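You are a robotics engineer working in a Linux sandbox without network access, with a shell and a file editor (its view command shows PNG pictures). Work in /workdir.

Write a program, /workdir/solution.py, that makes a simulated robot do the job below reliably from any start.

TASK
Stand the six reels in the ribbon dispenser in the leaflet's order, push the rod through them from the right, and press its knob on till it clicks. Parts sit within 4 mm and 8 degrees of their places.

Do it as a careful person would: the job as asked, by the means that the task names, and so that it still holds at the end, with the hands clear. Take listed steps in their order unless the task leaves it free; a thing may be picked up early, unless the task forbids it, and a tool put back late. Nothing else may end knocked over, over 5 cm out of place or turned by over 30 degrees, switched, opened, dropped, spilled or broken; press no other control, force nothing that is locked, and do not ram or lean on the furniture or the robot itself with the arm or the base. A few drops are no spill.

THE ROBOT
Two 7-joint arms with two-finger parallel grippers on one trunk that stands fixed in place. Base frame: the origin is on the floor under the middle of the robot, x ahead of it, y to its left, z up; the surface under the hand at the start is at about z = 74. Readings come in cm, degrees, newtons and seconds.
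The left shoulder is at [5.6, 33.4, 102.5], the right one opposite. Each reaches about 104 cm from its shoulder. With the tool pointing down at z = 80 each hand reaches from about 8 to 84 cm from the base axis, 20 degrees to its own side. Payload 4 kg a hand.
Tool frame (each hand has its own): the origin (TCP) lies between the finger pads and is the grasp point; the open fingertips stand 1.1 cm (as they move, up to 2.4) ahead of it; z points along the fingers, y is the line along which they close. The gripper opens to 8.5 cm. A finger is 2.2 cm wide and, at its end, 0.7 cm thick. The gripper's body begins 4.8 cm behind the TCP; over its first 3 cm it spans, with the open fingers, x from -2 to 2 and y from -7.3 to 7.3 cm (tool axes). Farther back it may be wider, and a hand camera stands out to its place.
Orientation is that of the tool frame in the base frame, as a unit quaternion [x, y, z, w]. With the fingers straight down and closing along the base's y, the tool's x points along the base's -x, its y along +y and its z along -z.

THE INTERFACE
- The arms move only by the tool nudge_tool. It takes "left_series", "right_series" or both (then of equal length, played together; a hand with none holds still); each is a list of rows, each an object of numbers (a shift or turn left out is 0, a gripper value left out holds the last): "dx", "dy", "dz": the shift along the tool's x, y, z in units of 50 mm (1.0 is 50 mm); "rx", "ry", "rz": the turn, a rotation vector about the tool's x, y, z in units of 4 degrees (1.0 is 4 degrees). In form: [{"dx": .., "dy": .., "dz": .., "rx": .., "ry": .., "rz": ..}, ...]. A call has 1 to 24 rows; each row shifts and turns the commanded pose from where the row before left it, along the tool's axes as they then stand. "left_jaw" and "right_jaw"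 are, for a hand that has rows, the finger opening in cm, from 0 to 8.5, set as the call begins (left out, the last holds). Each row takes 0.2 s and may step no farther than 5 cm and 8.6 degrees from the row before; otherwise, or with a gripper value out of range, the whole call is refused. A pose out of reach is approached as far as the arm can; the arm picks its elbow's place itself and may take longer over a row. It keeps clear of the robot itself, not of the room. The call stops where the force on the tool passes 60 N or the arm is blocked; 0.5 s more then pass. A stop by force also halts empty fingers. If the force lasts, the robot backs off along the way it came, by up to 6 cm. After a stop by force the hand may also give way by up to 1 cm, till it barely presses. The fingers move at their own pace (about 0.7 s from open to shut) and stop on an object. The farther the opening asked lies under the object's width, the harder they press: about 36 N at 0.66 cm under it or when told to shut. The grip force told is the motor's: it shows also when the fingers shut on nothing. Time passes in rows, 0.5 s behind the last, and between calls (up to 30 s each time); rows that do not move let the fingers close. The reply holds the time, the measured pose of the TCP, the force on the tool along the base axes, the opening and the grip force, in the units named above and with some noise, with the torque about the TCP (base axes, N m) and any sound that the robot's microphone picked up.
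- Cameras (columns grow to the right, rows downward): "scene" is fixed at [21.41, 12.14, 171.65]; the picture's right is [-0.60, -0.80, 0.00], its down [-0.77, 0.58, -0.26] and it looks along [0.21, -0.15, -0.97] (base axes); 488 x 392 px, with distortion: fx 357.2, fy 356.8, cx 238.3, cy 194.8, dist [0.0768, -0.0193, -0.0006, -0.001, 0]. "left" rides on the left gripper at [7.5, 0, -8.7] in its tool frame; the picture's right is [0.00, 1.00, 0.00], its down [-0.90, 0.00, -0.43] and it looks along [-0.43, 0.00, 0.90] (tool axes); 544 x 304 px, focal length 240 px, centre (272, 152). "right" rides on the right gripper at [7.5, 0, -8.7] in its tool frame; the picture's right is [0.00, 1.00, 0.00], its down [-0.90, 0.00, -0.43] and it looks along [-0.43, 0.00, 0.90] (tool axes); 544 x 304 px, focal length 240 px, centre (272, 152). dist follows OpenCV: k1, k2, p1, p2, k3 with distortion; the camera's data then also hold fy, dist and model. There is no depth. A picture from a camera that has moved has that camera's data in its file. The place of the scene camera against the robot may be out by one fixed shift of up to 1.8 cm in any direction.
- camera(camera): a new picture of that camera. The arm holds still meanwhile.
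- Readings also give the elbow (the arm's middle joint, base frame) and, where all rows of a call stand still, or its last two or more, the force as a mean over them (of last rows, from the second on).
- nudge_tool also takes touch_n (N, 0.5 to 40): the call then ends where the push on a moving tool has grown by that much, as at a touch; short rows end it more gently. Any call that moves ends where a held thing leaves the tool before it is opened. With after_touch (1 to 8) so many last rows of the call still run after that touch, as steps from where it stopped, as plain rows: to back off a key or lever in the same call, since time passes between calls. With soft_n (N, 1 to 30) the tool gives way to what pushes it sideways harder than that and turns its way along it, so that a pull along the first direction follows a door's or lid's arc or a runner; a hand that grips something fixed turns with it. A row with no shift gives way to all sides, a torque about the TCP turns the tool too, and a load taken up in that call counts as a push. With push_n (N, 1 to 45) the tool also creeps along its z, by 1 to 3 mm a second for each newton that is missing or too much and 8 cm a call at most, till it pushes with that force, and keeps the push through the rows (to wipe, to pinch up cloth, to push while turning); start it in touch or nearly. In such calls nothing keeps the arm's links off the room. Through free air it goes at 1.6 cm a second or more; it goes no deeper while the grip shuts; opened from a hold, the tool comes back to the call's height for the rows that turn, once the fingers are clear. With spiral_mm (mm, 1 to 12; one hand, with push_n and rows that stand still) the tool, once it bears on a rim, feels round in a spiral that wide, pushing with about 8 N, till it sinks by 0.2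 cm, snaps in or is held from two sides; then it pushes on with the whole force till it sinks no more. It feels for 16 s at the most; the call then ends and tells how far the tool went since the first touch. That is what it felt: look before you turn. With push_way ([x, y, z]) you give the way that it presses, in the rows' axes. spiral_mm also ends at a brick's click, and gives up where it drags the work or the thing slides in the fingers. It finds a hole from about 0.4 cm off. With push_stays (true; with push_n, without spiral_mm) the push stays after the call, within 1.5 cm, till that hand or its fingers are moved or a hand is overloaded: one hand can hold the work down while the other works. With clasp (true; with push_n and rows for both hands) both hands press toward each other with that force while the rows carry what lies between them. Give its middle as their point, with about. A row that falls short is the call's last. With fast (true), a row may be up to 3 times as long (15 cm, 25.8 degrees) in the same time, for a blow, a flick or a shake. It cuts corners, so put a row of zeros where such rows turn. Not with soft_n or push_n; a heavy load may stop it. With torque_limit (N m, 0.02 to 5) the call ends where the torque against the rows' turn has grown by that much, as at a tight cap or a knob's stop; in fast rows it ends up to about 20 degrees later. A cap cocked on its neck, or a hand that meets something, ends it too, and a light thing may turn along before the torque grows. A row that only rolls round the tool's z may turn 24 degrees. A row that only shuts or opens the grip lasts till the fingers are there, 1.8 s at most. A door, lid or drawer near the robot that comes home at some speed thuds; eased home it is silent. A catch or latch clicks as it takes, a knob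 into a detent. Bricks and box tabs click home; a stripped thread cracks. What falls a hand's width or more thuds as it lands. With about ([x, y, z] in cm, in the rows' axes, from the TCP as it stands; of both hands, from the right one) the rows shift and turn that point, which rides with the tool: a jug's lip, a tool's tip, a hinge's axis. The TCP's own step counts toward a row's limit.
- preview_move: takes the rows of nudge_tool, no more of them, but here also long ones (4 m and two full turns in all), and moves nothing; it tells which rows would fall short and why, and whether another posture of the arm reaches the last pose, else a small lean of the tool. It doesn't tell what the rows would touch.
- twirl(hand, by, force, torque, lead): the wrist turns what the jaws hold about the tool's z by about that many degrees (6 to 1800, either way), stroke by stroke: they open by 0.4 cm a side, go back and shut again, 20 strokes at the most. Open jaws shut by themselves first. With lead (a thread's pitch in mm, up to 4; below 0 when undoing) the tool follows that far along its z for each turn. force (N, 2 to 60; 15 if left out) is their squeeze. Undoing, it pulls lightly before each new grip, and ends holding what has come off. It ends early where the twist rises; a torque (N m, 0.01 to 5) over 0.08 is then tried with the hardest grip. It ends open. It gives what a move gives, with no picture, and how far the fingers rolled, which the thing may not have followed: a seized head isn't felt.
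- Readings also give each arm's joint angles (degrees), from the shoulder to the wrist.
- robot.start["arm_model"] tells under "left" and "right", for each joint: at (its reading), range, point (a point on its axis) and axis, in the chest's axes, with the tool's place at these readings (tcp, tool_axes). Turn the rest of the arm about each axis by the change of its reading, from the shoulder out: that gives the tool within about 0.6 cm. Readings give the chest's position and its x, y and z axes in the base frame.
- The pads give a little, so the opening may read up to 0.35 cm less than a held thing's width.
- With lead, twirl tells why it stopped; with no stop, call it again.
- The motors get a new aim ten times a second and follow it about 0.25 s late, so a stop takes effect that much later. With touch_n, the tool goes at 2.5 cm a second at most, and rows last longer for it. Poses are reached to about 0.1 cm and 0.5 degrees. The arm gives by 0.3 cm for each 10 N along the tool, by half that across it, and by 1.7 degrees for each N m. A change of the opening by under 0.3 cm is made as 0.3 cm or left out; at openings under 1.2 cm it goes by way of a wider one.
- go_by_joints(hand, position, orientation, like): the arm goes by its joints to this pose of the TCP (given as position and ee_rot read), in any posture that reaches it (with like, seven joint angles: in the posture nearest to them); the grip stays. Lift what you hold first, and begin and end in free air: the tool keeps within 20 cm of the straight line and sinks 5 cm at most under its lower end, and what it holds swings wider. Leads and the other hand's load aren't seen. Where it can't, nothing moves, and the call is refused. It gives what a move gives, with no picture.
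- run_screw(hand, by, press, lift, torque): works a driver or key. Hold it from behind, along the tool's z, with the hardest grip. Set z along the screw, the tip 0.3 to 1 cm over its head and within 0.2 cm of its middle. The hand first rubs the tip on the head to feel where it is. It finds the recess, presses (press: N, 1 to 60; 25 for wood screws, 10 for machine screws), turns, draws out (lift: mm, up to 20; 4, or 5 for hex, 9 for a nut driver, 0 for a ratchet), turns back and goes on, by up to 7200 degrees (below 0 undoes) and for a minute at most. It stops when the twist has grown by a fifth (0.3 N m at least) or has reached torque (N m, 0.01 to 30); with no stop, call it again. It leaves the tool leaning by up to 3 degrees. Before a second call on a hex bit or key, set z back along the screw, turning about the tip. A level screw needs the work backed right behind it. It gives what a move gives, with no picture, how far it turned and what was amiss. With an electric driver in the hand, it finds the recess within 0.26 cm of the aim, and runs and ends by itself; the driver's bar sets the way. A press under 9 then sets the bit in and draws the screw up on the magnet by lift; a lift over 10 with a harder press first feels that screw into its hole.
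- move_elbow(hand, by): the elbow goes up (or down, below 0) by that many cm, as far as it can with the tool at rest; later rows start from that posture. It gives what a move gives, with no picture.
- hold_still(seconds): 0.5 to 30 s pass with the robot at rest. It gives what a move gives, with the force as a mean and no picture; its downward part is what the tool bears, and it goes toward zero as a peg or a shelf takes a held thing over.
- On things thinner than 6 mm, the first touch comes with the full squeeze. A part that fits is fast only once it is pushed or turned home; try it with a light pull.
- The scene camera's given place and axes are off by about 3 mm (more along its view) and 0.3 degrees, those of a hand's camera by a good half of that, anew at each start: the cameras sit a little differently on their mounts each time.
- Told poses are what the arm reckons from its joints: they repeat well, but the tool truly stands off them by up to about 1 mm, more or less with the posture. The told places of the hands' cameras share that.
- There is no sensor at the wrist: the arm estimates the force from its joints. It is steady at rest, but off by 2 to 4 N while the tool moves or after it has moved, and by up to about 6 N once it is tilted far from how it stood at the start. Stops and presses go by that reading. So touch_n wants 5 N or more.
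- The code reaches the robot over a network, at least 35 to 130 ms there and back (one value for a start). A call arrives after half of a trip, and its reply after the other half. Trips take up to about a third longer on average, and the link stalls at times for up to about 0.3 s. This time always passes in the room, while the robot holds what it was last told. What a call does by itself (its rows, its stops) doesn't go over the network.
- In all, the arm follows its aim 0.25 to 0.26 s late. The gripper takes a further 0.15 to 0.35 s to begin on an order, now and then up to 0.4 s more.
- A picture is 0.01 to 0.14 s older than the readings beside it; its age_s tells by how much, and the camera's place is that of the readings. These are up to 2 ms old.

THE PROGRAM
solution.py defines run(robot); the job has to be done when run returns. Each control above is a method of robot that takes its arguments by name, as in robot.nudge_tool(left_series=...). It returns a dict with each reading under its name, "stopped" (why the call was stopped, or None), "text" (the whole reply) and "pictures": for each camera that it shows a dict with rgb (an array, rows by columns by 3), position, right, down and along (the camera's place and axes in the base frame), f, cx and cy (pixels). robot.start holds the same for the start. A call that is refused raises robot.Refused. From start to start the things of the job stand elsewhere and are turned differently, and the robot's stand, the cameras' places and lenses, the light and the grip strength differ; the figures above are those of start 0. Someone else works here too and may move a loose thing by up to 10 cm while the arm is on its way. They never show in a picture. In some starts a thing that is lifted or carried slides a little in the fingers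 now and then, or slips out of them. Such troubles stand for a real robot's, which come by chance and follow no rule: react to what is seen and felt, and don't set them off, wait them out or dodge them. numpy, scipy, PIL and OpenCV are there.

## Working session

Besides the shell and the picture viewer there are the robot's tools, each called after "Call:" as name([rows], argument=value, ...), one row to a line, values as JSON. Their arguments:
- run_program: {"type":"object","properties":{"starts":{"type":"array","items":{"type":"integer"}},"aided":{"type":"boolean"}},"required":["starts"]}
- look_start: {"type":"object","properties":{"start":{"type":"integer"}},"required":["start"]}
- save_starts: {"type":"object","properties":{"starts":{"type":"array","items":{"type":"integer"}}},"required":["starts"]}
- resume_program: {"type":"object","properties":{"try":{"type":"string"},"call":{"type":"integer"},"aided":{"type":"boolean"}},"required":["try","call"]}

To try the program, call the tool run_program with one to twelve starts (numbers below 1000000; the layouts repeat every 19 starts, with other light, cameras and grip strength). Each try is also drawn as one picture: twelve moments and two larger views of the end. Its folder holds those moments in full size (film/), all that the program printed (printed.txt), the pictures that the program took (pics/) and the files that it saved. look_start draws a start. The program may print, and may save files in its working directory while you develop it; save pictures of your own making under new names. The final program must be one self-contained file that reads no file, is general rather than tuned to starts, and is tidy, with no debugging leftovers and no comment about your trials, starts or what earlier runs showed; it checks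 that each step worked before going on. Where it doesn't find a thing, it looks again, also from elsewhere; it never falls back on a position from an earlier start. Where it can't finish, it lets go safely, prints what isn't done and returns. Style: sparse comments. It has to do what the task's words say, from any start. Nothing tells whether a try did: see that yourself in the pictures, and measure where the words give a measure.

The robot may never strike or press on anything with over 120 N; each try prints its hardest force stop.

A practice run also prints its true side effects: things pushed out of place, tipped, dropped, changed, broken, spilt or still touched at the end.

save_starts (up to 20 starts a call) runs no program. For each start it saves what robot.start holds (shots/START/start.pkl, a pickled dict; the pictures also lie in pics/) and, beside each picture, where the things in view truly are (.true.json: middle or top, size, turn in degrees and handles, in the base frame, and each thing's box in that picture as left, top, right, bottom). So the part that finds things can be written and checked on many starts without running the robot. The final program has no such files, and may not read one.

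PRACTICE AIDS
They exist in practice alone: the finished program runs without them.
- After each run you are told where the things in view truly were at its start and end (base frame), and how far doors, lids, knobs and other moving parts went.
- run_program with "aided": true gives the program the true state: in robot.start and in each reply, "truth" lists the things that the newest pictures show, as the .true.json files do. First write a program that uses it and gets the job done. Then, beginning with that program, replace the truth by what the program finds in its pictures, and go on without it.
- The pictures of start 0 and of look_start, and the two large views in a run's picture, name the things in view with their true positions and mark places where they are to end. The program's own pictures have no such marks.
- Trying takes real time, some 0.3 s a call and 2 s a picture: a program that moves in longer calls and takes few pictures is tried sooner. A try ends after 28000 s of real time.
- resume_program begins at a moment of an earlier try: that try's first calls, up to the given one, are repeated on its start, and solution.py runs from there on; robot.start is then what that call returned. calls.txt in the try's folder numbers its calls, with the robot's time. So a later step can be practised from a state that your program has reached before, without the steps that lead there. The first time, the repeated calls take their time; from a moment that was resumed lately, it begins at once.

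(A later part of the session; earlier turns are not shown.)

```bash
cd /workdir && cat src/a_vision.py
```

```text
"""Stand six reels in a ribbon dispenser, push the rod through and press its knob on.

Lengths are in cm, angles in degrees, poses are 4 x 4 matrices. Every part has its own
y along its axis; the dispenser's y points to the left and its origin lies between its holes.
"""
import collections
import contextlib
import itertools

import cv2
import numpy as np
from scipy.optimize import linear_sum_assignment
from scipy.spatial.transform import Rotation

X, Y, Z = np.eye(3)
TABLE_Z = 74.0
BOARD_HEIGHT, BOARD_HALF = 0.6, (15.0, 30.0)
HOLE_HEIGHT, HALF_LENGTH, HALF_WIDTH, WALL = 3.9, 11.7, 3.4, 0.9
SLOT_PITCH = 3.4
REEL_RADIUS, REEL_WIDTH = 2.7, 2.0
SHAFT_RADIUS, SHAFT_LENGTH, HANDLE_RADIUS, HANDLE_LENGTH = 0.4, 24.6, 0.88, 3.4
KNOB_RADIUS, KNOB_LENGTH = 1.0, 2.2
KNOB_SEAT = SHAFT_LENGTH - HALF_LENGTH
LAST_GAP = 10.3
# How far from an outline edges are sought, round by round, when a pose is known only roughly (px).
WIDE = (8, 6, 4, 3, 2, 1.5)
REEL_TINTS = ("white", "brown", "pink", "purple", "teal", "yellow")

# Colour classes as (least hue, most hue, least saturation, most saturation) in log chroma,
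# taken against the board's mat.
TINTS = {
    "teal": (150, 200, 0.22, 9), "purple": (40, 75, 0.3, 9), "pink": (2, 33, 0.24, 0.62),
    "red": (-14, 17, 0.62, 9), "brown": (-43, -14, 0.24, 0.8), "yellow": (-86, -65, 0.46, 9),
    "brass": (-84, -55, 0.3, 9),
}


def unit(v):
    return v / np.maximum(np.linalg.norm(v, axis=-1, keepdims=True), 1e-9)


def shift(x=0.0, y=0.0, z=0.0):
    pose = np.eye(4)
    pose[:3, 3] = x, y, z
    return pose


def spin(rotvec):
    pose = np.eye(4)
    pose[:3, :3] = Rotation.from_rotvec(rotvec, degrees=True).as_matrix()
    return pose


def placed(point, yaw=0.0, rise=0.0):
    return shift(*point) @ spin(Z * yaw) @ spin(X * rise)


def carry(pose, points):
    return np.asarray(points, float) @ pose[:3, :3].T + pose[:3, 3]


def inverse(pose):
    return np.linalg.inv(pose)


def origin(pose):
    return pose[:3, 3].copy()


def yaw_of(pose):
    return np.degrees(np.arctan2(-pose[0, 1], pose[1, 1]))


def rise_of(pose):
    return np.degrees(np.arcsin(np.clip(pose[2, 1], -1, 1)))


def tilt_of(pose):
    return np.degrees(np.arccos(np.clip(pose[2, 2], -1, 1)))


def wrap(angle, middle=0.0, period=360.0):
    return (angle - middle + period / 2) % period - period / 2 + middle


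def rotvec_of(pose):
    return Rotation.from_matrix(pose[:3, :3]).as_rotvec(degrees=True)


def ramp(value, width):
    return np.clip(value / width + 0.5, 0, 1)


class Box:
    def __init__(self, low, high):
        self.low, self.high = np.minimum(low, high), np.maximum(low, high)
        self.corners = np.array(list(itertools.product(*zip(self.low, self.high))))

    def blocks(self, points, eye):
        way = eye - points + 1e-9
        a, b = (self.low + 0.03 - points) / way, (self.high - 0.03 - points) / way
        return np.minimum(a, b).max(1).clip(0) < np.maximum(a, b).min(1).clip(None, 1)


class Lines:
    """Straight edges. With a tint they bound a patch of that colour around `centre`."""

    def __init__(self, segments, spacing, tint=None, centre=(0, 0, 0)):
        self.tint, self.centre = tint, np.array(centre, float)
        points, tangents = [], []
        for a, b in np.array(segments, float):
            count = max(2, round(np.linalg.norm(b - a) / spacing))
            points.append(a + np.outer((np.arange(count) + 0.5) / count, b - a))
            tangents.append(np.tile(unit(b - a), (count, 1)))
        self.points, self.tangents = np.vstack(points), np.vstack(tangents)

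    def outline(self, eye):
        return self.points, self.tangents


class Cylinder:
    """`hollow` is how far its mantle lies below its rims."""

    def __init__(self, radius, start, end, tint=None, bevel=0.05, rims=(0, 1), hollow=0.0, spacing=0.3):
        self.radius, self.ends, self.tint = radius, (start, end), tint
        self.bevel, self.rims, self.hollow = bevel, rims, hollow
        self.centre = Y * (start + end) / 2
        angles = np.linspace(0, 2 * np.pi, int(16 + 5 * radius / spacing), endpoint=False)
        self.ring = np.stack([np.cos(angles), 0 * angles, np.sin(angles)], 1)
        self.corners = np.vstack([self.ring * radius + Y * y for y in self.ends])

    def outline(self, eye):
        """The silhouette as seen from `eye`."""
        radius, ends = self.radius - self.bevel, (self.ends[0] + self.bevel, self.ends[1] - self.bevel)
        points, tangents = [], []
        for k in self.rims:
            cap_seen = (eye[1] - ends[k]) * (2 * k - 1) > 0
            ring = self.ring[(self.ring @ eye > radius) != cap_seen]
            points.append(ring * radius + Y * ends[k])
            tangents.append(np.cross(ring, Y))
        distance, radius = np.hypot(eye[0], eye[2]), radius - self.hollow
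        if distance > radius:
            along = np.linspace(ends[0] + 0.25, ends[1] - 0.25, int(5 + 2.5 * (ends[1] - ends[0])))
            for side in (1, -1):
                angle = np.arctan2(eye[2], eye[0]) + side * np.arccos(radius / distance)
                points.append(np.outer(along, Y) + radius * np.array([np.cos(angle), 0, np.sin(angle)]))
                tangents.append(np.tile(Y, (len(along), 1)))
        points, tangents = np.vstack(points), np.vstack(tangents)
        outward = unit(np.cross(tangents, eye - points))
        outward *= np.sign((outward * (points - self.centre)).sum(1, keepdims=True))
        return points + self.bevel * outward, tangents

    def blocks(self, points, eye):
        way = eye - points + 1e-9
        a, b = ((y - points[:, 1]) / way[:, 1] for y in (self.ends[0] + self.bevel, self.ends[1] - self.bevel))
        first, last = np.minimum(a, b).clip(0), np.maximum(a, b).clip(None, 1)
        flat, flat_way = points[:, ::2], way[:, ::2]
        nearest = np.clip(-(flat * flat_way).sum(1) / (flat_way ** 2).sum(1), first, last)
        distance = np.linalg.norm(flat + flat_way * nearest[:, None], axis=1)
        return (first < last) & (distance < self.radius - self.hollow - self.bevel)


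class Shape:
    """`rate` makes one figure of how much of each part's outline is found."""

    def __init__(self, parts, solids=None, rate=min):
        self.parts, self.solids, self.rate = parts, parts if solids is None else solids, rate


def dispenser_shape():
    """The labelled side, which is the lower one, lies toward -x."""
    w, outer, inner, foot, top = HALF_WIDTH, HALF_LENGTH, HALF_LENGTH - WALL, -HOLE_HEIGHT, 1.6
    ends, solids = [], [Box((-w, -outer, foot), (w, outer, -REEL_RADIUS))]
    for s in (1, -1):
        ends += [[(-w, s * y, z), (w, s * y, z)] for y, z in ((outer, top), (inner, top), (outer, foot))]
        for x in (w, -w):
            ends += [[(x, s * inner, top), (x, s * outer, top)], [(x, s * outer, foot), (x, s * outer, top)]]
        solids += [Box((-w, s * inner, foot), (w, s * outer, top))]
    solids += [Box((x, -outer, foot), (np.sign(x) * w, outer, z)) for x, z in ((-3.1, 0.3), (-2.78, -0.08), (3.1, 1.1))]
    rims = (-w, 0.3), (-3.1, 0.3), (-2.78, -0.08), (w, 1.1), (3.1, 1.1), (-w, foot), (w, foot)
    sides = [[(x, -inner, z), (x, inner, z)] for x, z in rims]
    ring = Cylinder(0.5, 0, 0).ring[::2] * 0.5
    holes = [[a + Y * y, b + Y * y] for y in (outer, -outer) for a, b in zip(ring, np.roll(ring, 1, 0))]
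    parts = [Lines(ends + holes, 0.3), Lines(sides, 0.9)]
    return Shape(parts, solids, rate=lambda shares: np.cbrt(shares[0] ** 2 * shares[1]))


def board_shape():
    corners = [(14.4 * x, 29.4 * y, 0) for x, y in ((1, 1), (1, -1), (-1, -1), (-1, 1), (1, 1))]
    return Shape([Lines(list(zip(corners, corners[1:])), 0.8, "dark")], [])


def pads_shape():
    """The outline of the fully open finger pads, in the tool frame."""
    inner, half, tip, corner, outer, root = 4.258, 1.066, 1.111, 0.934, 4.93, -2.608
    edges = np.array([
        [(-half, inner, -2.4), (-half, inner, 0.5)], [(-0.6, inner, tip), (0.6, inner, tip)],
        [(1.0, inner + 0.1, corner), (1.0, inner + 0.6, corner)], [(half, outer, 0.25), (half, outer, 0.7)],
        [(-half, inner + 0.1, root), (-half, inner + 0.4, root)]])
    return Shape([Lines(edges * (1, s, 1), 0.12, "dark", (0, s * 4.6, -0.8)) for s in (1, -1)], [])


def reel_shape(tint):
    return Shape([Cylinder(REEL_RADIUS, -REEL_WIDTH / 2, REEL_WIDTH / 2, tint, hollow=0.27)])


def knob_shape(tint):
    """Its bore opens toward -y."""
    return Shape([Cylinder(KNOB_RADIUS, -KNOB_LENGTH / 2, KNOB_LENGTH / 2, tint, bevel=0.25, spacing=0.1)])


DISPENSER, BOARD, PADS = dispenser_shape(), board_shape(), pads_shape()
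SHAPES = {tint: reel_shape(tint) for tint in REEL_TINTS}
SHAPES["knob"], BARE_KNOB = knob_shape("red"), knob_shape(None)
# The rod's origin is its tip.
SHAFT = Shape([Cylinder(SHAFT_RADIUS, -SHAFT_LENGTH, 0, "brass", bevel=0.15, rims=(1,))])
TIP = Shape([Cylinder(SHAFT_RADIUS, -1.0, 0, "brass", bevel=0.15, rims=(1,), spacing=0.1)])
HANDLE = Shape([Cylinder(HANDLE_RADIUS, -SHAFT_LENGTH - HANDLE_LENGTH, -SHAFT_LENGTH, "brown", bevel=0.2)])
SHAPES["rod"] = Shape(SHAFT.parts + HANDLE.parts)
MOUNT = shift(7.51, 0, -8.68) @ spin(Y * -25.5) @ spin(Z * 90)


def fingertip(opening):
    """How far the fingertips stand ahead of the TCP."""
    return np.sqrt(5.7 ** 2 - (opening / 2 - 0.62) ** 2) - 3.3


class View:
    """A hand camera's picture, with the camera's pose."""

    def __init__(self, picture, tool, mount, opening):
        self.eye = tool @ mount
        self.focal, self.middle = picture["f"], np.array([picture["cx"], picture["cy"]]) - 0.5
        raw = np.asarray(picture["rgb"], np.float32)
        self.rgb = cv2.GaussianBlur(raw, (0, 0), 0.6)
        self.log = np.log(cv2.GaussianBlur(raw, (0, 0), 0.8) + 4)
        self.chroma = self.log[..., ::2] - self.log[..., 1:2]
        self.maps = {}
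        self.free = np.ones(raw.shape[:2], np.uint8)
        half, tip = opening / 2, fingertip(opening)
        for s in (1, -1):
            finger = Box((-1.1, s * half, tip - 3.8), (1.1, s * (half + 1.4), tip))
            knuckle = Box((-1.5, s * (half + 0.4), tip - 5.0), (1.7, s * (half + 2.9), tip - 3.0))
            link = Box((-1.5, s * 1.5, -7.0), (2.0, s * 6.8, -6.0))
            self.hide(carry(tool, finger.corners))
            self.hide(carry(tool, np.vstack([knuckle.corners, link.corners])))

    def balance(self, board, fallback):
        """Take colours against the board's mat; returns the mat's own, or `fallback` if little of it shows."""
        inner = self.cover(carry(board, np.array([(1, 1, 0), (1, -1, 0), (-1, -1, 0), (-1, 1, 0)]) * (13, 28, 0)))
        chroma = self.chroma[inner & self.free > 0]
        if len(chroma):
            chroma = chroma[np.linalg.norm(chroma - np.median(chroma, axis=0), axis=1) < 0.2]
        mat = np.median(chroma, axis=0) if len(chroma) > 25000 else fallback
        self.chroma -= np.float32(mat)
        return mat

    def project(self, points):
        local = carry(inverse(self.eye), points)
        return local[..., :2] / np.maximum(local[..., 2:], 0.5) * self.focal + self.middle

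    def on_level(self, pixel, z):
        ray = self.eye[:3, :3] @ np.append((np.array(pixel) - self.middle) / self.focal, 1)
        return origin(self.eye) + ray * (z - self.eye[2, 3]) / min(ray[2], -0.05)

    def cover(self, points):
        mask = np.zeros_like(self.free)
        hull = cv2.convexHull(np.round(self.project(points).clip(-4000, 4000) * 8).astype(np.int32))
        return cv2.fillConvexPoly(mask, hull, 1, shift=3)

    def hide(self, points):
        self.free[cv2.dilate(self.cover(points), np.ones((3, 3))) > 0] = 0

    def sample(self, image, pixels, border=cv2.BORDER_REPLICATE):
        pixels = np.float32(pixels if pixels.ndim == 3 else pixels[:, None])
        return cv2.remap(image, pixels, None, cv2.INTER_LINEAR, borderMode=border)

    def shows(self, pixels):
        inside = ((pixels > 2) & (pixels < np.array(self.free.shape[::-1]) - 3)).all(1)
        return inside & (self.sample(self.free, pixels)[:, 0] > 0)

    def map(self, tint):
        """How much each pixel belongs to a colour class, from 0 to 1."""
        if tint not in self.maps:
            if tint == "dark":
                found = 1 - self.rgb.mean(2) / np.percentile(self.rgb, 90)
            elif tint == "white":
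                # White is a little more magenta than the mat and bluer than wood, in warm or cool light.
                red, blue = cv2.split(cv2.GaussianBlur(self.chroma, (0, 0), 0.8))
                light = self.log.mean(2)
                found = (ramp(0.038 - abs(0.82 * red + 0.57 * blue - 0.072), 0.025)
                         * ramp(0.07 - abs(blue - 0.05), 0.03) * ramp(light - np.median(light) + 1.0, 0.3))
            else:
                low, high, least, most = TINTS[tint]
                saturation = np.linalg.norm(self.chroma, axis=2)
                hue = wrap(np.degrees(np.arctan2(self.chroma[..., 1], self.chroma[..., 0])), (low + high) / 2)
                found = (ramp(np.minimum(hue - low, high - hue), 8)
                         * ramp(saturation - least, 0.6 * least) * ramp(most - saturation, 0.1))
            self.maps[tint] = np.float32(found)
        return self.maps[tint]

    def edges(self, tint, pixels, normals, reach):
        """The offset to the best edge along each normal, and whether there is one."""
        steps = np.arange(-reach - 0.75, reach + 0.76, 0.25)
        line = pixels[:, None] + normals[:, None] * steps[:, None]
        aside = (normals[:, ::-1] * (1, -1))[:, None]
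        image = self.map(tint) if tint else self.rgb
        profile = sum(self.sample(image, line + k * aside) for k in (-1, 0, 1)) / 3
        drop = profile[:, :-6] - profile[:, 6:]
        if not tint:
            drop = 2.5 * np.linalg.norm(drop, axis=2) / (profile.mean((1, 2))[:, None] + 30)
        steps = steps[3:-3]
        inner = drop[:, 1:-1]
        peaks = (inner >= drop[:, :-2]) & (inner > drop[:, 2:])
        merit = peaks * inner * (1 - 0.5 * (steps[1:-1] / reach) ** 2)
        rows, best = np.arange(len(drop)), merit.argmax(1) + 1
        a, b, c = (drop[rows, best + k] for k in (-1, 0, 1))
        offset = steps[best] + 0.125 * (a - c) / np.minimum(a - 2 * b + c, -1e-6)
        return offset, merit.max(1) > 0.1


def seen_outline(view, shape, part, pose, blockers=()):
    """Visible outline points of a part: world points, pixels and outward pixel normals."""
    points, tangents = part.outline(carry(inverse(pose), origin(view.eye)))
    ahead, points = carry(pose, points + 0.01 * tangents), carry(pose, points)
    pixels = view.project(points)
    normals = unit(view.project(ahead) - pixels)[:, ::-1] * (1, -1)
    normals[((pixels - view.project(carry(pose, part.centre))) * normals).sum(1) < 0] *= -1
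    seen = view.shows(pixels)
    for other, other_pose in [(shape, pose), *blockers]:
        back = inverse(other_pose)
        for solid in other.solids:
            seen &= ~solid.blocks(carry(back, points), carry(back, origin(view.eye)))
    return points[seen], pixels[seen], normals[seen]


def fit(views, shape, pose, freedom, reaches=(4, 3, 2, 1.5), about=None, blockers=()):
    """Fit a shape's outline to the pictures' edges.

    `freedom` tells how far it may be expected to shift along and turn round the axes of the frame
    `about`. Returns the pose and the share of the outline that lies on an edge.
    """
    about = pose if about is None else about
    # The seventh unknown is how much colour patches are swollen by blur.
    stiffness = np.diag(1 / np.maximum([*freedom, 1.0], 1e-4) ** 2)
    moved = np.zeros(7)
    for reach in reaches:
        rows = []
        for view, (index, part) in itertools.product(views, enumerate(shape.parts)):
            points, pixels, normals = seen_outline(view, shape, part, pose, blockers)
            if len(points):
                pull = np.stack([((view.project(points + 0.01 * axis) - pixels) * normals).sum(1) * 100
                                 for axis in about[:3, :3].T], 1)
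                twist = np.radians(np.cross(carry(inverse(about), points), pull))
                constants = np.tile((part.tint in (*TINTS, "white"), index), (len(points), 1))
                rows.append(np.column_stack([pull, twist, constants, *view.edges(part.tint, pixels, normals, reach)]))
        if sum(map(len, rows)) < 12:
            return pose, 0.0
        rows, step = np.vstack(rows), np.zeros(7)
        slopes, (indices, offsets, found) = rows[:, :7], rows[:, 7:].T
        for scale in np.array([1, 0.6, 0.35, 0.25]) * reach:
            weighted = slopes.T * found / (1 + ((offsets - slopes @ step) / scale) ** 2)
            step = np.linalg.solve(weighted @ slopes + stiffness, weighted @ offsets - stiffness @ moved)
        moved[:6] += step[:6]
        pose = about @ shift(*step[:3]) @ spin(step[3:6]) @ inverse(about) @ pose
    hits = found * (abs(offsets - slopes @ step) < 0.5 * reach)
    return pose, shape.rate([hits[indices == k].sum() / ((indices == k).sum() + 3) for k in range(len(shape.parts))])


def best_fit(views, shape, starts, freedom, *more, **options):
    return max((fit(views, shape, start, freedom, *more, **options) for start in starts), key=lambda found: found[1])


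def scan(views, shape, centre, reach, yaws, cell=0.25, keep=4):
    """Search a level area for a shape's top outline; returns the likeliest poses, best first."""
    groups = {}
    for part in shape.parts:
        points, tangents = part.outline(Z * 1e4)
        for point, tangent in zip(points, tangents):
            across = int(abs(tangent[0]) > 0.7)
            if point[2] > -1 and abs(tangent[2]) < 0.7:
                sign = np.sign((point - part.centre)[across])
                groups.setdefault((part.tint, round(point[2] * 2) / 2, across), []).append((*point[:2], sign))
    size = np.ceil(abs(np.vstack(list(groups.values()))[:, :2]).max(0) / cell).astype(int) + 1
    span = round(reach / cell)
    grid = np.dstack(np.meshgrid(*(np.arange(-n, n + 1) * cell for n in size + span), indexing="ij"))
    found = []
    for yaw in yaws:
        frame, total = placed(centre, yaw), 0
        for view, ((tint, z, across), members) in itertools.product(views, groups.items()):
            pixels = view.project(carry(frame, np.dstack([grid, np.full(grid.shape[:2], z)])))
            plan = cv2.GaussianBlur(view.sample(view.map(tint) if tint else view.rgb, pixels), (0, 0), 0.8)
            slope = [cv2.Sobel(plan, -1, k, 1 - k, ksize=1) for k in (across, 1 - across)]
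            if tint:
                edge = -np.clip(slope[0] * 5, -1, 1)
            else:
                own, other = (np.linalg.norm(s, axis=2) / (plan.mean(2) + 30) for s in slope)
                edge = (own - other) / (own + other + 0.25)
            edge *= view.sample(view.free, pixels, cv2.BORDER_CONSTANT)
            kernel = np.zeros(2 * size + 1, np.float32)
            for x, y, sign in members:
                kernel[round(x / cell) + size[0], round(y / cell) + size[1]] += sign if tint else 1
            total = total + cv2.filter2D(edge, -1, kernel)[size[0]:-size[0], size[1]:-size[1]]
        best = np.array(np.unravel_index(total.argmax(), total.shape))
        found.append((total.max(), frame @ shift(*(best - span) * cell)))
    return [pose for _, pose in sorted(found, key=lambda item: -item[0])[:keep]]


def patches(view, tint, least_area, most=5, thinnest=2):
    """The largest patches of a colour, as (convex mask, centre pixel)."""
    mask = cv2.morphologyEx(np.uint8(view.map(tint) > 0.5) & view.free, cv2.MORPH_OPEN, np.ones((thinnest, thinnest)))
    outlines = cv2.findContours(mask, cv2.RETR_EXTERNAL, cv2.CHAIN_APPROX_SIMPLE)[0]
    found = []
    for outline in sorted(outlines, key=cv2.contourArea, reverse=True)[:most]:
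        if cv2.contourArea(outline) >= least_area:
            patch = cv2.fillConvexPoly(np.zeros_like(mask), cv2.convexHull(outline), 1)
            found.append((patch, np.argwhere(patch).mean(0)[::-1]))
    return found


def meet(views, pixels):
    """The point that the pictures show at these pixels."""
    sights = [unit(view.on_level(pixel, 0) - origin(view.eye)) for view, pixel in zip(views, pixels)]
    across = [np.eye(3) - np.outer(sight, sight) for sight in sights]
    return np.linalg.solve(sum(across), sum(a @ origin(view.eye) for a, view in zip(across, views)))


def overlap(view, body, pose, patch):
    cover = view.cover(carry(pose, body.corners))
    return np.count_nonzero(cover & patch) / max(1, np.count_nonzero(cover & view.free | patch))


def filled(view, tint, pose, radius=2.5):
    """How much of the top of a round part at `pose` shows that colour."""
    eye = carry(inverse(pose), origin(view.eye))
    angles = np.arctan2(eye[0], eye[2]) + np.linspace(-0.6, 0.6, 9)
    points = radius * np.array([(np.sin(angle), y, np.cos(angle)) for angle in angles for y in (-0.24, 0, 0.24)])
    return view.sample(view.map(tint), view.project(carry(pose, points)), cv2.BORDER_CONSTANT).mean()


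def ground(board, point):
    """The height of the board or the table under a point."""
    return board[2, 3] - BOARD_HEIGHT * np.any(abs(carry(inverse(board), point)[:2]) > BOARD_HALF)


def near_board(board, point):
    x, y, _ = carry(inverse(board), point)
    return -BOARD_HALF[0] - 13 < x < BOARD_HALF[0] + 2 and abs(y) < BOARD_HALF[1] + 13


def find_board(views, centre):
    poses = scan(views, BOARD, centre, 30, np.arange(-20, 21, 2), cell=0.4, keep=3)
    return best_fit(views, BOARD, poses, [1, 1, 0.5, 0, 0, 2])


def best_dispenser(views, starts, contents, held=()):
    """`contents` are the shapes that stand in it, with their poses in its frame."""
    fits = (fit(views, DISPENSER, start, [0.3, 0.3, 0.1, 0, 0, 1.5], (3, 2, 1.5, 1.5),
                blockers=[*held, *((shape, start @ pose) for shape, pose in contents)]) for start in starts)
    pose, support = max(fits, key=lambda found: found[1])
    pose[2, 3] = starts[0][2, 3]
    return pose, support


def follow_dispenser(views, pose, contents, held):
    """The dispenser's pose, given that it is still within a centimetre of `pose`."""
    starts = [pose @ shift(x, y) for x in (0, -0.4, 0.4) for y in np.linspace(-1, 1, 7)]
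    return best_dispenser(views, starts, contents, held)


def find_dispenser(views, centre, reach, yaws, contents, flips=(0,)):
    starts = [pose @ shift(x) @ spin(Z * flip) for pose in scan(views, DISPENSER, centre, reach, yaws, keep=3)
              for x in (-0.8, -0.4, 0, 0.4, 0.8) for flip in flips]
    return best_dispenser(views, starts, contents)


def tilted_dispenser(view, level):
    """The dispenser with one side on something, from the level pose that looks most like it."""
    sight = origin(view.eye) - origin(level)
    choices = itertools.product((0.5, 1.8), (-0.8, 0, 0.8), (-6, 0, 6), range(-20, 21, 10), (0, 180))
    starts = [shift(*sight / sight[2] * lift) @ level @ shift(x) @ spin((pitch, roll, 0)) @ spin(Z * flip)
              for lift, x, pitch, roll, flip in choices]
    return best_fit([view], DISPENSER, starts, [0.4, 0.4, 0.5, 2, 4, 1.5], (4, 3, 2, 1.5, 1.5))


def shove(before, after, dispenser, end):
    """How far the dispenser has slid along its axis between two pictures that show one end from the same place."""
    top = dispenser @ shift(0, end * (HALF_LENGTH - 1.2), 1.6)
    x, y, width, height = cv2.boundingRect(before.cover(carry(top, Box((-3.7, -2, 0), (3.7, 2, 0)).corners)))
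    match = cv2.matchTemplate(after.rgb, before.rgb[y:y + height, x:x + width], cv2.TM_CCOEFF_NORMED)
    pixel = before.project(origin(top)) + cv2.minMaxLoc(match)[3] - (x, y)
    return carry(inverse(top), after.on_level(pixel, top[2, 3]))[1]


def labelled(view, pose):
    """Whether the dispenser's wall toward -x bears the label, which is less red than the wall beside it."""
    def redness(span):
        points = [(-HALF_WIDTH, s * y, z) for y in np.linspace(*span, 12) for s in (1, -1) for z in (-1, -1.4, -1.8)]
        return view.sample(view.chroma, view.project(carry(pose, points)))[..., 0].mean()

    return redness((7, 10)) - redness((0, 5.5)) > 0.12


def find_round(view, shape, board, raised=0.0):
    """A reel or the knob: on its rim, on a face or leaning; `raised` is how high its holder may keep it."""
    body = shape.parts[0]
    rests = [(body.radius + lift, yaw, 0) for lift in {0, raised} for yaw in range(-90, 90, 15)]
    rests += [(body.ends[1], 0, 90)] + [(0.7 * (body.radius + body.ends[1]), yaw, 45) for yaw in range(0, 360, 30)]
    guesses = []
    for patch, centre in patches(view, body.tint, 30):
        point = view.on_level(centre, board[2, 3] + body.radius)
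        if near_board(board, point):
            for height, yaw, rise in rests:
                pose = placed(view.on_level(centre, ground(board, point) + height), yaw_of(board) + yaw, rise)
                guesses.append((overlap(view, body, pose, patch) - 0.1 * (rise == 45), rise, pose, patch))
    best = None, 0.0
    for _, rise, pose, patch in sorted(guesses, key=lambda guess: -guess[0])[:5]:
        freedom = [0.6, 0.6, 0.01, 8 * (rise == 45), 0, 8 * (rise < 90)]
        pose, support = fit([view], shape, pose, freedom, (6, 4, 3, 2), placed(origin(pose), yaw_of(pose)))
        score = overlap(view, body, pose, patch) - 0.1 * (rise == 45)
        if support > 0.4 and score > max(0.6, best[1]):
            best = pose, score
    return best[0]


def find_fallen(views, shape, point):
    """A reel that lies anyhow near a point, from pictures taken from several sides."""
    body, found = shape.parts[0], []
    for view in views:
        found += [(view, patch, centre) for patch, centre in patches(view, body.tint, 200, thinnest=7)
                  if np.linalg.norm(view.on_level(centre, point[2]) - point) < 4][:1]
    if len(found) < 2:
        return None
    point = meet([view for view, *_ in found], [centre for *_, centre in found])

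    def score(pose):
        return np.mean([overlap(view, body, pose, patch) for view, patch, _ in found])

    starts = [placed(point, yaw, rise) for yaw in range(0, 360, 20) for rise in (5, 25, 45, 65, 82)]
    starts = sorted(starts, key=score)[-6:]
    pose = max((fit(views, shape, start, [0.6, 0.6, 0.6, 8, 0, 8], (10, *WIDE))[0] for start in starts), key=score)
    return pose if score(pose) > 0.65 else None


def bore_shade(views, knob):
    """How much darker than its ring the middle of the knob's -y face is."""
    view = max(views, key=lambda view: -unit(carry(inverse(knob), origin(view.eye)))[1])

    def redness(xs):
        return view.sample(view.log, view.project(carry(knob, [(x, -KNOB_LENGTH / 2, 0) for x in xs])))[..., 0].mean()

    return redness((-0.65, -0.55, 0.55, 0.65)) - redness((-0.12, 0, 0.12))


def find_rod(view, board):
    best = None, 0.3
    yaws, along = np.radians(np.arange(360)), np.arange(3, SHAFT_LENGTH, 0.3)
    for (patch, centre), height in itertools.product(patches(view, "brown", 30), (1.0, 2.0)):
        point = view.on_level(centre, board[2, 3] + height)
        if not near_board(board, point):
            continue
        rays = point + np.stack([-np.sin(yaws), np.cos(yaws), 0 * yaws], 1)[:, None] * along[:, None]
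        yaw = view.sample(view.map("brass"), view.project(rays), cv2.BORDER_CONSTANT).sum(1).argmax()
        pose = placed(point, yaw) @ shift(0, SHAFT_LENGTH + HANDLE_LENGTH / 2)
        pose, support = fit([view], SHAPES["rod"], pose, [0.5, 0.5, 0.2, 0.5, 0, 2], about=placed(point, yaw))
        if support > best[1] and overlap(view, HANDLE.parts[0], pose, patch) > 0.5:
            best = pose, support
    return best[0]


def find_tip(views, dispenser):
    """The rod in the shade between the last reel and the wall, where it is the yellowest spot."""
    pixels = []
    for view in views:
        gap = view.cover(carry(dispenser @ shift(0, LAST_GAP), Box((-0.8, -0.5, -0.8), (0.8, 0.2, 0.8)).corners)) > 0
        yellowness = view.rgb[gap] @ (0.5, 0.5, -1)
        spot = yellowness >= 0.7 * np.median(yellowness) + 0.3 * yellowness.max()
        pixels.append(np.argwhere(gap)[spot].mean(0)[::-1])
    return meet(views, pixels)


def read_order(view, level):
    """The reels' colours, from the knob's end on, in the leaflet's picture of the finished dispenser."""
    maps = np.dstack([view.map(tint) for tint in REEL_TINTS[1:]])
    maps = np.dstack([(1 - maps.max(2)) * (view.log.mean(2) > np.median(view.log) - 0.5), maps])
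    places = (2.5 - np.arange(6)) * SLOT_PITCH
    best = None, 0.5
    for (_, knob), (_, handle) in itertools.product(patches(view, "red", 4, 10), patches(view, "brown", 4, 20)):
        knob, handle = view.on_level(knob, level), view.on_level(handle, level)
        if not 8 < np.linalg.norm(knob - handle) < 20:
            continue
        line = knob + np.outer((KNOB_SEAT - places) / (KNOB_SEAT + HALF_LENGTH + HANDLE_LENGTH / 2), handle - knob)
        across = np.cross(handle - knob, Z) * 0.04
        pixels = view.project(line[:, None] + np.outer((-1, 0, 1), across))
        shares = np.column_stack([view.sample(np.float32(tint), pixels).mean(1) for tint in maps.transpose(2, 0, 1)])
        slots, tints = linear_sum_assignment(shares, maximize=True)
        if shares[slots, tints].min() > best[1] and view.shows(pixels[:, 1]).all():
            best = [REEL_TINTS[k] for k in tints], shares[slots, tints].min()
    return best[0]
```

```bash
cd /workdir && cat src/b_motion.py
```

```text
DOWN = spin(Y * 180)
WRIST_BACK, WRIST_REACH = 31.0, (28.0, 70.0)
POSTURE = [0, 15, 0, 90, 0, 80, 90]
TRAVEL_Z = TABLE_Z + 15
OPEN = 8.5


class Trouble(Exception):
    """A step that did not work."""


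def called(name):
    return f"{name} reel" if name in REEL_TINTS else name


def facing(point, yaw, pitch=0.0, lean=0.0):
    """A tool pose: fingers down and rolled by `yaw`, then swung round y by `pitch` and round x by `lean`."""
    return shift(*point) @ spin((lean, pitch, 0)) @ spin(Z * yaw) @ DOWN


def back(distance):
    return shift(0, 0, -distance)


def apart(a, b):
    """The distance and the angle between two poses."""
    between = inverse(a) @ b
    return np.linalg.norm(origin(between)), np.linalg.norm(rotvec_of(between))


def clearance(tool, opening, things):
    """Roughly, the least distance from a hand to some shapes at their poses."""
    points = np.vstack([carry(inverse(tool) @ pose, part.outline(Z * 100)[0])
                        for shape, pose in things for part in shape.parts])
    balls = [((0, s * (opening / 2 + out), z), radius) for s in (1, -1)
             for out, z, radius in ((0.4, 1, 0.9), (0.5, -1, 1.1), (1.7, -3.5, 2))]
    balls += [((7.5, 0, -9.5), 3), ((0, 0, -7), 4), ((0, 0, -12), 4.5), ((0, 0, -18), 5)]
    return min(np.linalg.norm(points - centre, axis=1).min() - radius for centre, radius in balls)


class Rig:
    def __init__(self, robot):
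        self.robot, self.reply, self.heard = robot, robot.start, []
        self.left, self.right = Hand(self, "left"), Hand(self, "right")

    def nudge(self, **arguments):
        try:
            self.reply = self.robot.nudge_tool(**arguments)
        except self.robot.Refused as refusal:
            raise Trouble(f"a move was refused: {refusal}") from refusal
        self.heard += [line for line in self.reply["text"].splitlines() if line.startswith("heard")]

    def check_loads(self):
        for hand in (self.left, self.right):
            told = f"({hand.side} hand): the held thing left" in (self.reply["stopped"] or "")
            if hand.load and (told or hand.opening < hand.jaw + 0.2):
                name, hand.load = hand.load, None
                raise Trouble(f"the {called(name)} has slipped out of the {hand.side} hand")


class Hand:
    def __init__(self, rig, side):
        self.rig, self.side, self.sign = rig, side, 1 if side == "left" else -1
        self.shoulder = np.array(rig.reply["chest position"]) + rig.reply["arm_model"][side]["point"][1]
        self.aim, self.mount, self.mat_chroma = self.pose, MOUNT, np.array([0, -0.06])
        # What it holds, that thing's pose in the tool frame, and the tool's pose when taking it.
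        self.load = self.grip = self.taken_at = None
        self.jaw = OPEN

    def reading(self, name):
        return self.rig.reply[f"{self.side}_{name}"]

    @property
    def pose(self):
        return shift(*self.reading("position")) @ spin(Rotation.from_quat(self.reading("ee_rot")).as_rotvec(True))

    @property
    def opening(self):
        return self.reading("opening")

    @property
    def other(self):
        return self.rig.right if self is self.rig.left else self.rig.left

    @property
    def held(self):
        return self.pose @ self.grip

    def picture(self):
        return self.rig.robot.camera(camera=self.side)["pictures"][self.side]

    def view(self):
        return View(self.picture(), self.pose, self.mount, self.opening)

    def calibrate(self):
        """Find how the camera sits on the hand from the open fingers, if need be against other backgrounds."""
        starts = [shift(*offset) for offset in itertools.product((-0.2, 0.2), repeat=3)]
        home, best = self.aim, 0.3
        for x, y in ((0, 0), (0, -8), (-6, -3), (-6, 7)):
            self.move(shift(x, y * self.sign) @ home)
            view = View(self.picture(), np.eye(4), MOUNT, self.opening)
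            view.free[:] = 1
            pads, support = best_fit([view], PADS, starts, [0.12, 0.12, 0.17, 0.1, 0.1, 0.1], WIDE, MOUNT)
            if support > best:
                self.mount, best = inverse(pads) @ MOUNT, support
            if best > 0.76:
                return

    def angles(self, pose):
        """The inverse of `facing`, with the yaw inside this wrist's range."""
        swing = unit(np.cross(-Z, pose[:3, 2])) * np.degrees(np.arccos(np.clip(-pose[2, 2], -1, 1)))
        return np.array([wrap(yaw_of(spin(-swing) @ pose), 140 * self.sign), swing[1], swing[0]])

    def span(self, pose):
        return np.linalg.norm(carry(pose, -Z * WRIST_BACK) - self.shoulder)

    def stretch(self, pose):
        """How far the wrist would be outside its easy reach."""
        return max(WRIST_REACH[0] - self.span(pose), self.span(pose) - WRIST_REACH[1])

    def easy(self, frame, relative, swing=(0, -40, 0)):
        """`frame @ relative`, swung round the frame by as little of `swing` as the reach allows."""
        shares = sorted(np.linspace(-1, 1, 21), key=abs)
        poses = [frame @ spin(np.multiply(swing, share)) @ relative for share in shares]
        return next((pose for pose in poses if self.stretch(pose) <= 0), min(poses, key=self.stretch))

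    def settle(self):
        """Take up the posture, elbow up, in which the wrist has the range that `angles` assumes."""
        for x, y, z in ((40, 30, 30), (44, 24, 34), (36, 36, 38), (46, 36, 28)):
            goal = facing((x, y * self.sign, TABLE_Z + z), 90 * self.sign)
            try:
                self.rig.reply = self.rig.robot.go_by_joints(
                    hand=self.side, position=origin(goal).tolist(), like=POSTURE,
                    orientation=Rotation.from_matrix(goal[:3, :3]).as_quat().tolist())
            except self.rig.robot.Refused:
                continue
            self.aim = self.pose
            if np.allclose(self.reading("joint angles"), POSTURE, atol=90):
                return

    def unwind(self):
        """Take up that posture again if a steep tilt has turned the wrist over."""
        *_, roll, bend, _ = self.reading("joint angles")
        if not self.load and (bend < 0 or abs(roll) > 120):
            self.move(shift(0, 0, max(0, TABLE_Z + 28 - self.aim[2, 3])) @ self.aim)
            self.settle()

    def path(self, goals, step, swing):
        """Poses from the commanded one through the goals, at most a step and a swing apart."""
        path = [self.aim]
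        for goal in goals:
            start, way = origin(path[-1]), origin(goal) - origin(path[-1])
            angles, turn = self.angles(path[-1]), self.angles(goal) - self.angles(path[-1])
            count = int(max(np.linalg.norm(way) / step, np.linalg.norm(turn) / swing)) + 1
            path += [facing(start + way * k / count, *(angles + turn * k / count)) for k in range(1, count + 1)]
        return path

    def series(self, path):
        steps = [inverse(a) @ b for a, b in zip(path[:24], path[1:25])]
        rows = [np.r_[origin(step) / 5, rotvec_of(step) / 4].tolist() for step in steps]
        return {f"{self.side}_series": [dict(zip(("dx", "dy", "dz", "rx", "ry", "rz"), row)) for row in rows]}

    def reaches(self, *goals):
        try:
            preview = self.rig.robot.preview_move(**self.series(self.path(goals, 25, 45)))
        except self.rig.robot.Refused:
            return False
        return "every row is in reach" in preview["text"]

    def move(self, *goals, jaw=None, step=4.5, rest=2, **options):
        """Go through the goals; tells whether nothing stopped the move."""
        path = self.path(goals or [self.aim], step, 7.5)
        path += path[-1:] * rest
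        if jaw is not None:
            options[f"{self.side}_jaw"] = self.jaw = jaw
        while len(path) > 1:
            self.rig.nudge(**self.series(path), **options)
            stopped, path = self.rig.reply["stopped"], path[min(24, len(path) - 1):]
            self.aim = self.pose if stopped else path[0]
            self.rig.check_loads()
            if stopped:
                return False
        return True

    def set_jaw(self, opening):
        self.move(jaw=opening, rest=0)

    def go(self, *goals, **options):
        """A move through free air that has to arrive."""
        for _ in range(3):
            if not self.move(*goals, **options):
                raise Trouble(f"the {self.side} hand was stopped: {self.rig.reply['stopped']}")
            distance, angle = apart(self.pose, goals[-1])
            if distance < 0.3 and angle < 1.2:
                return
            self.aim, goals = self.pose, goals[-1:]
        raise Trouble(f"the {self.side} hand can't reach {origin(goals[-1]).round()}")

    def travel(self, goal, height=TRAVEL_Z, **options):
        """Go to a pose by way of a height that clears everything on the board."""
        lifted = [shift(0, 0, max(0, height - pose[2, 3])) @ pose for pose in (self.aim, goal)]
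        self.go(*lifted, goal, **options)

    def trim(self, point, within):
        """Shift the hand till the held thing's origin is on a point."""
        for _ in range(6):
            error = point - origin(self.held)
            if np.hypot(error[0], error[2]) < within:
                break
            self.move(shift(*0.6 * error) @ self.aim)
```

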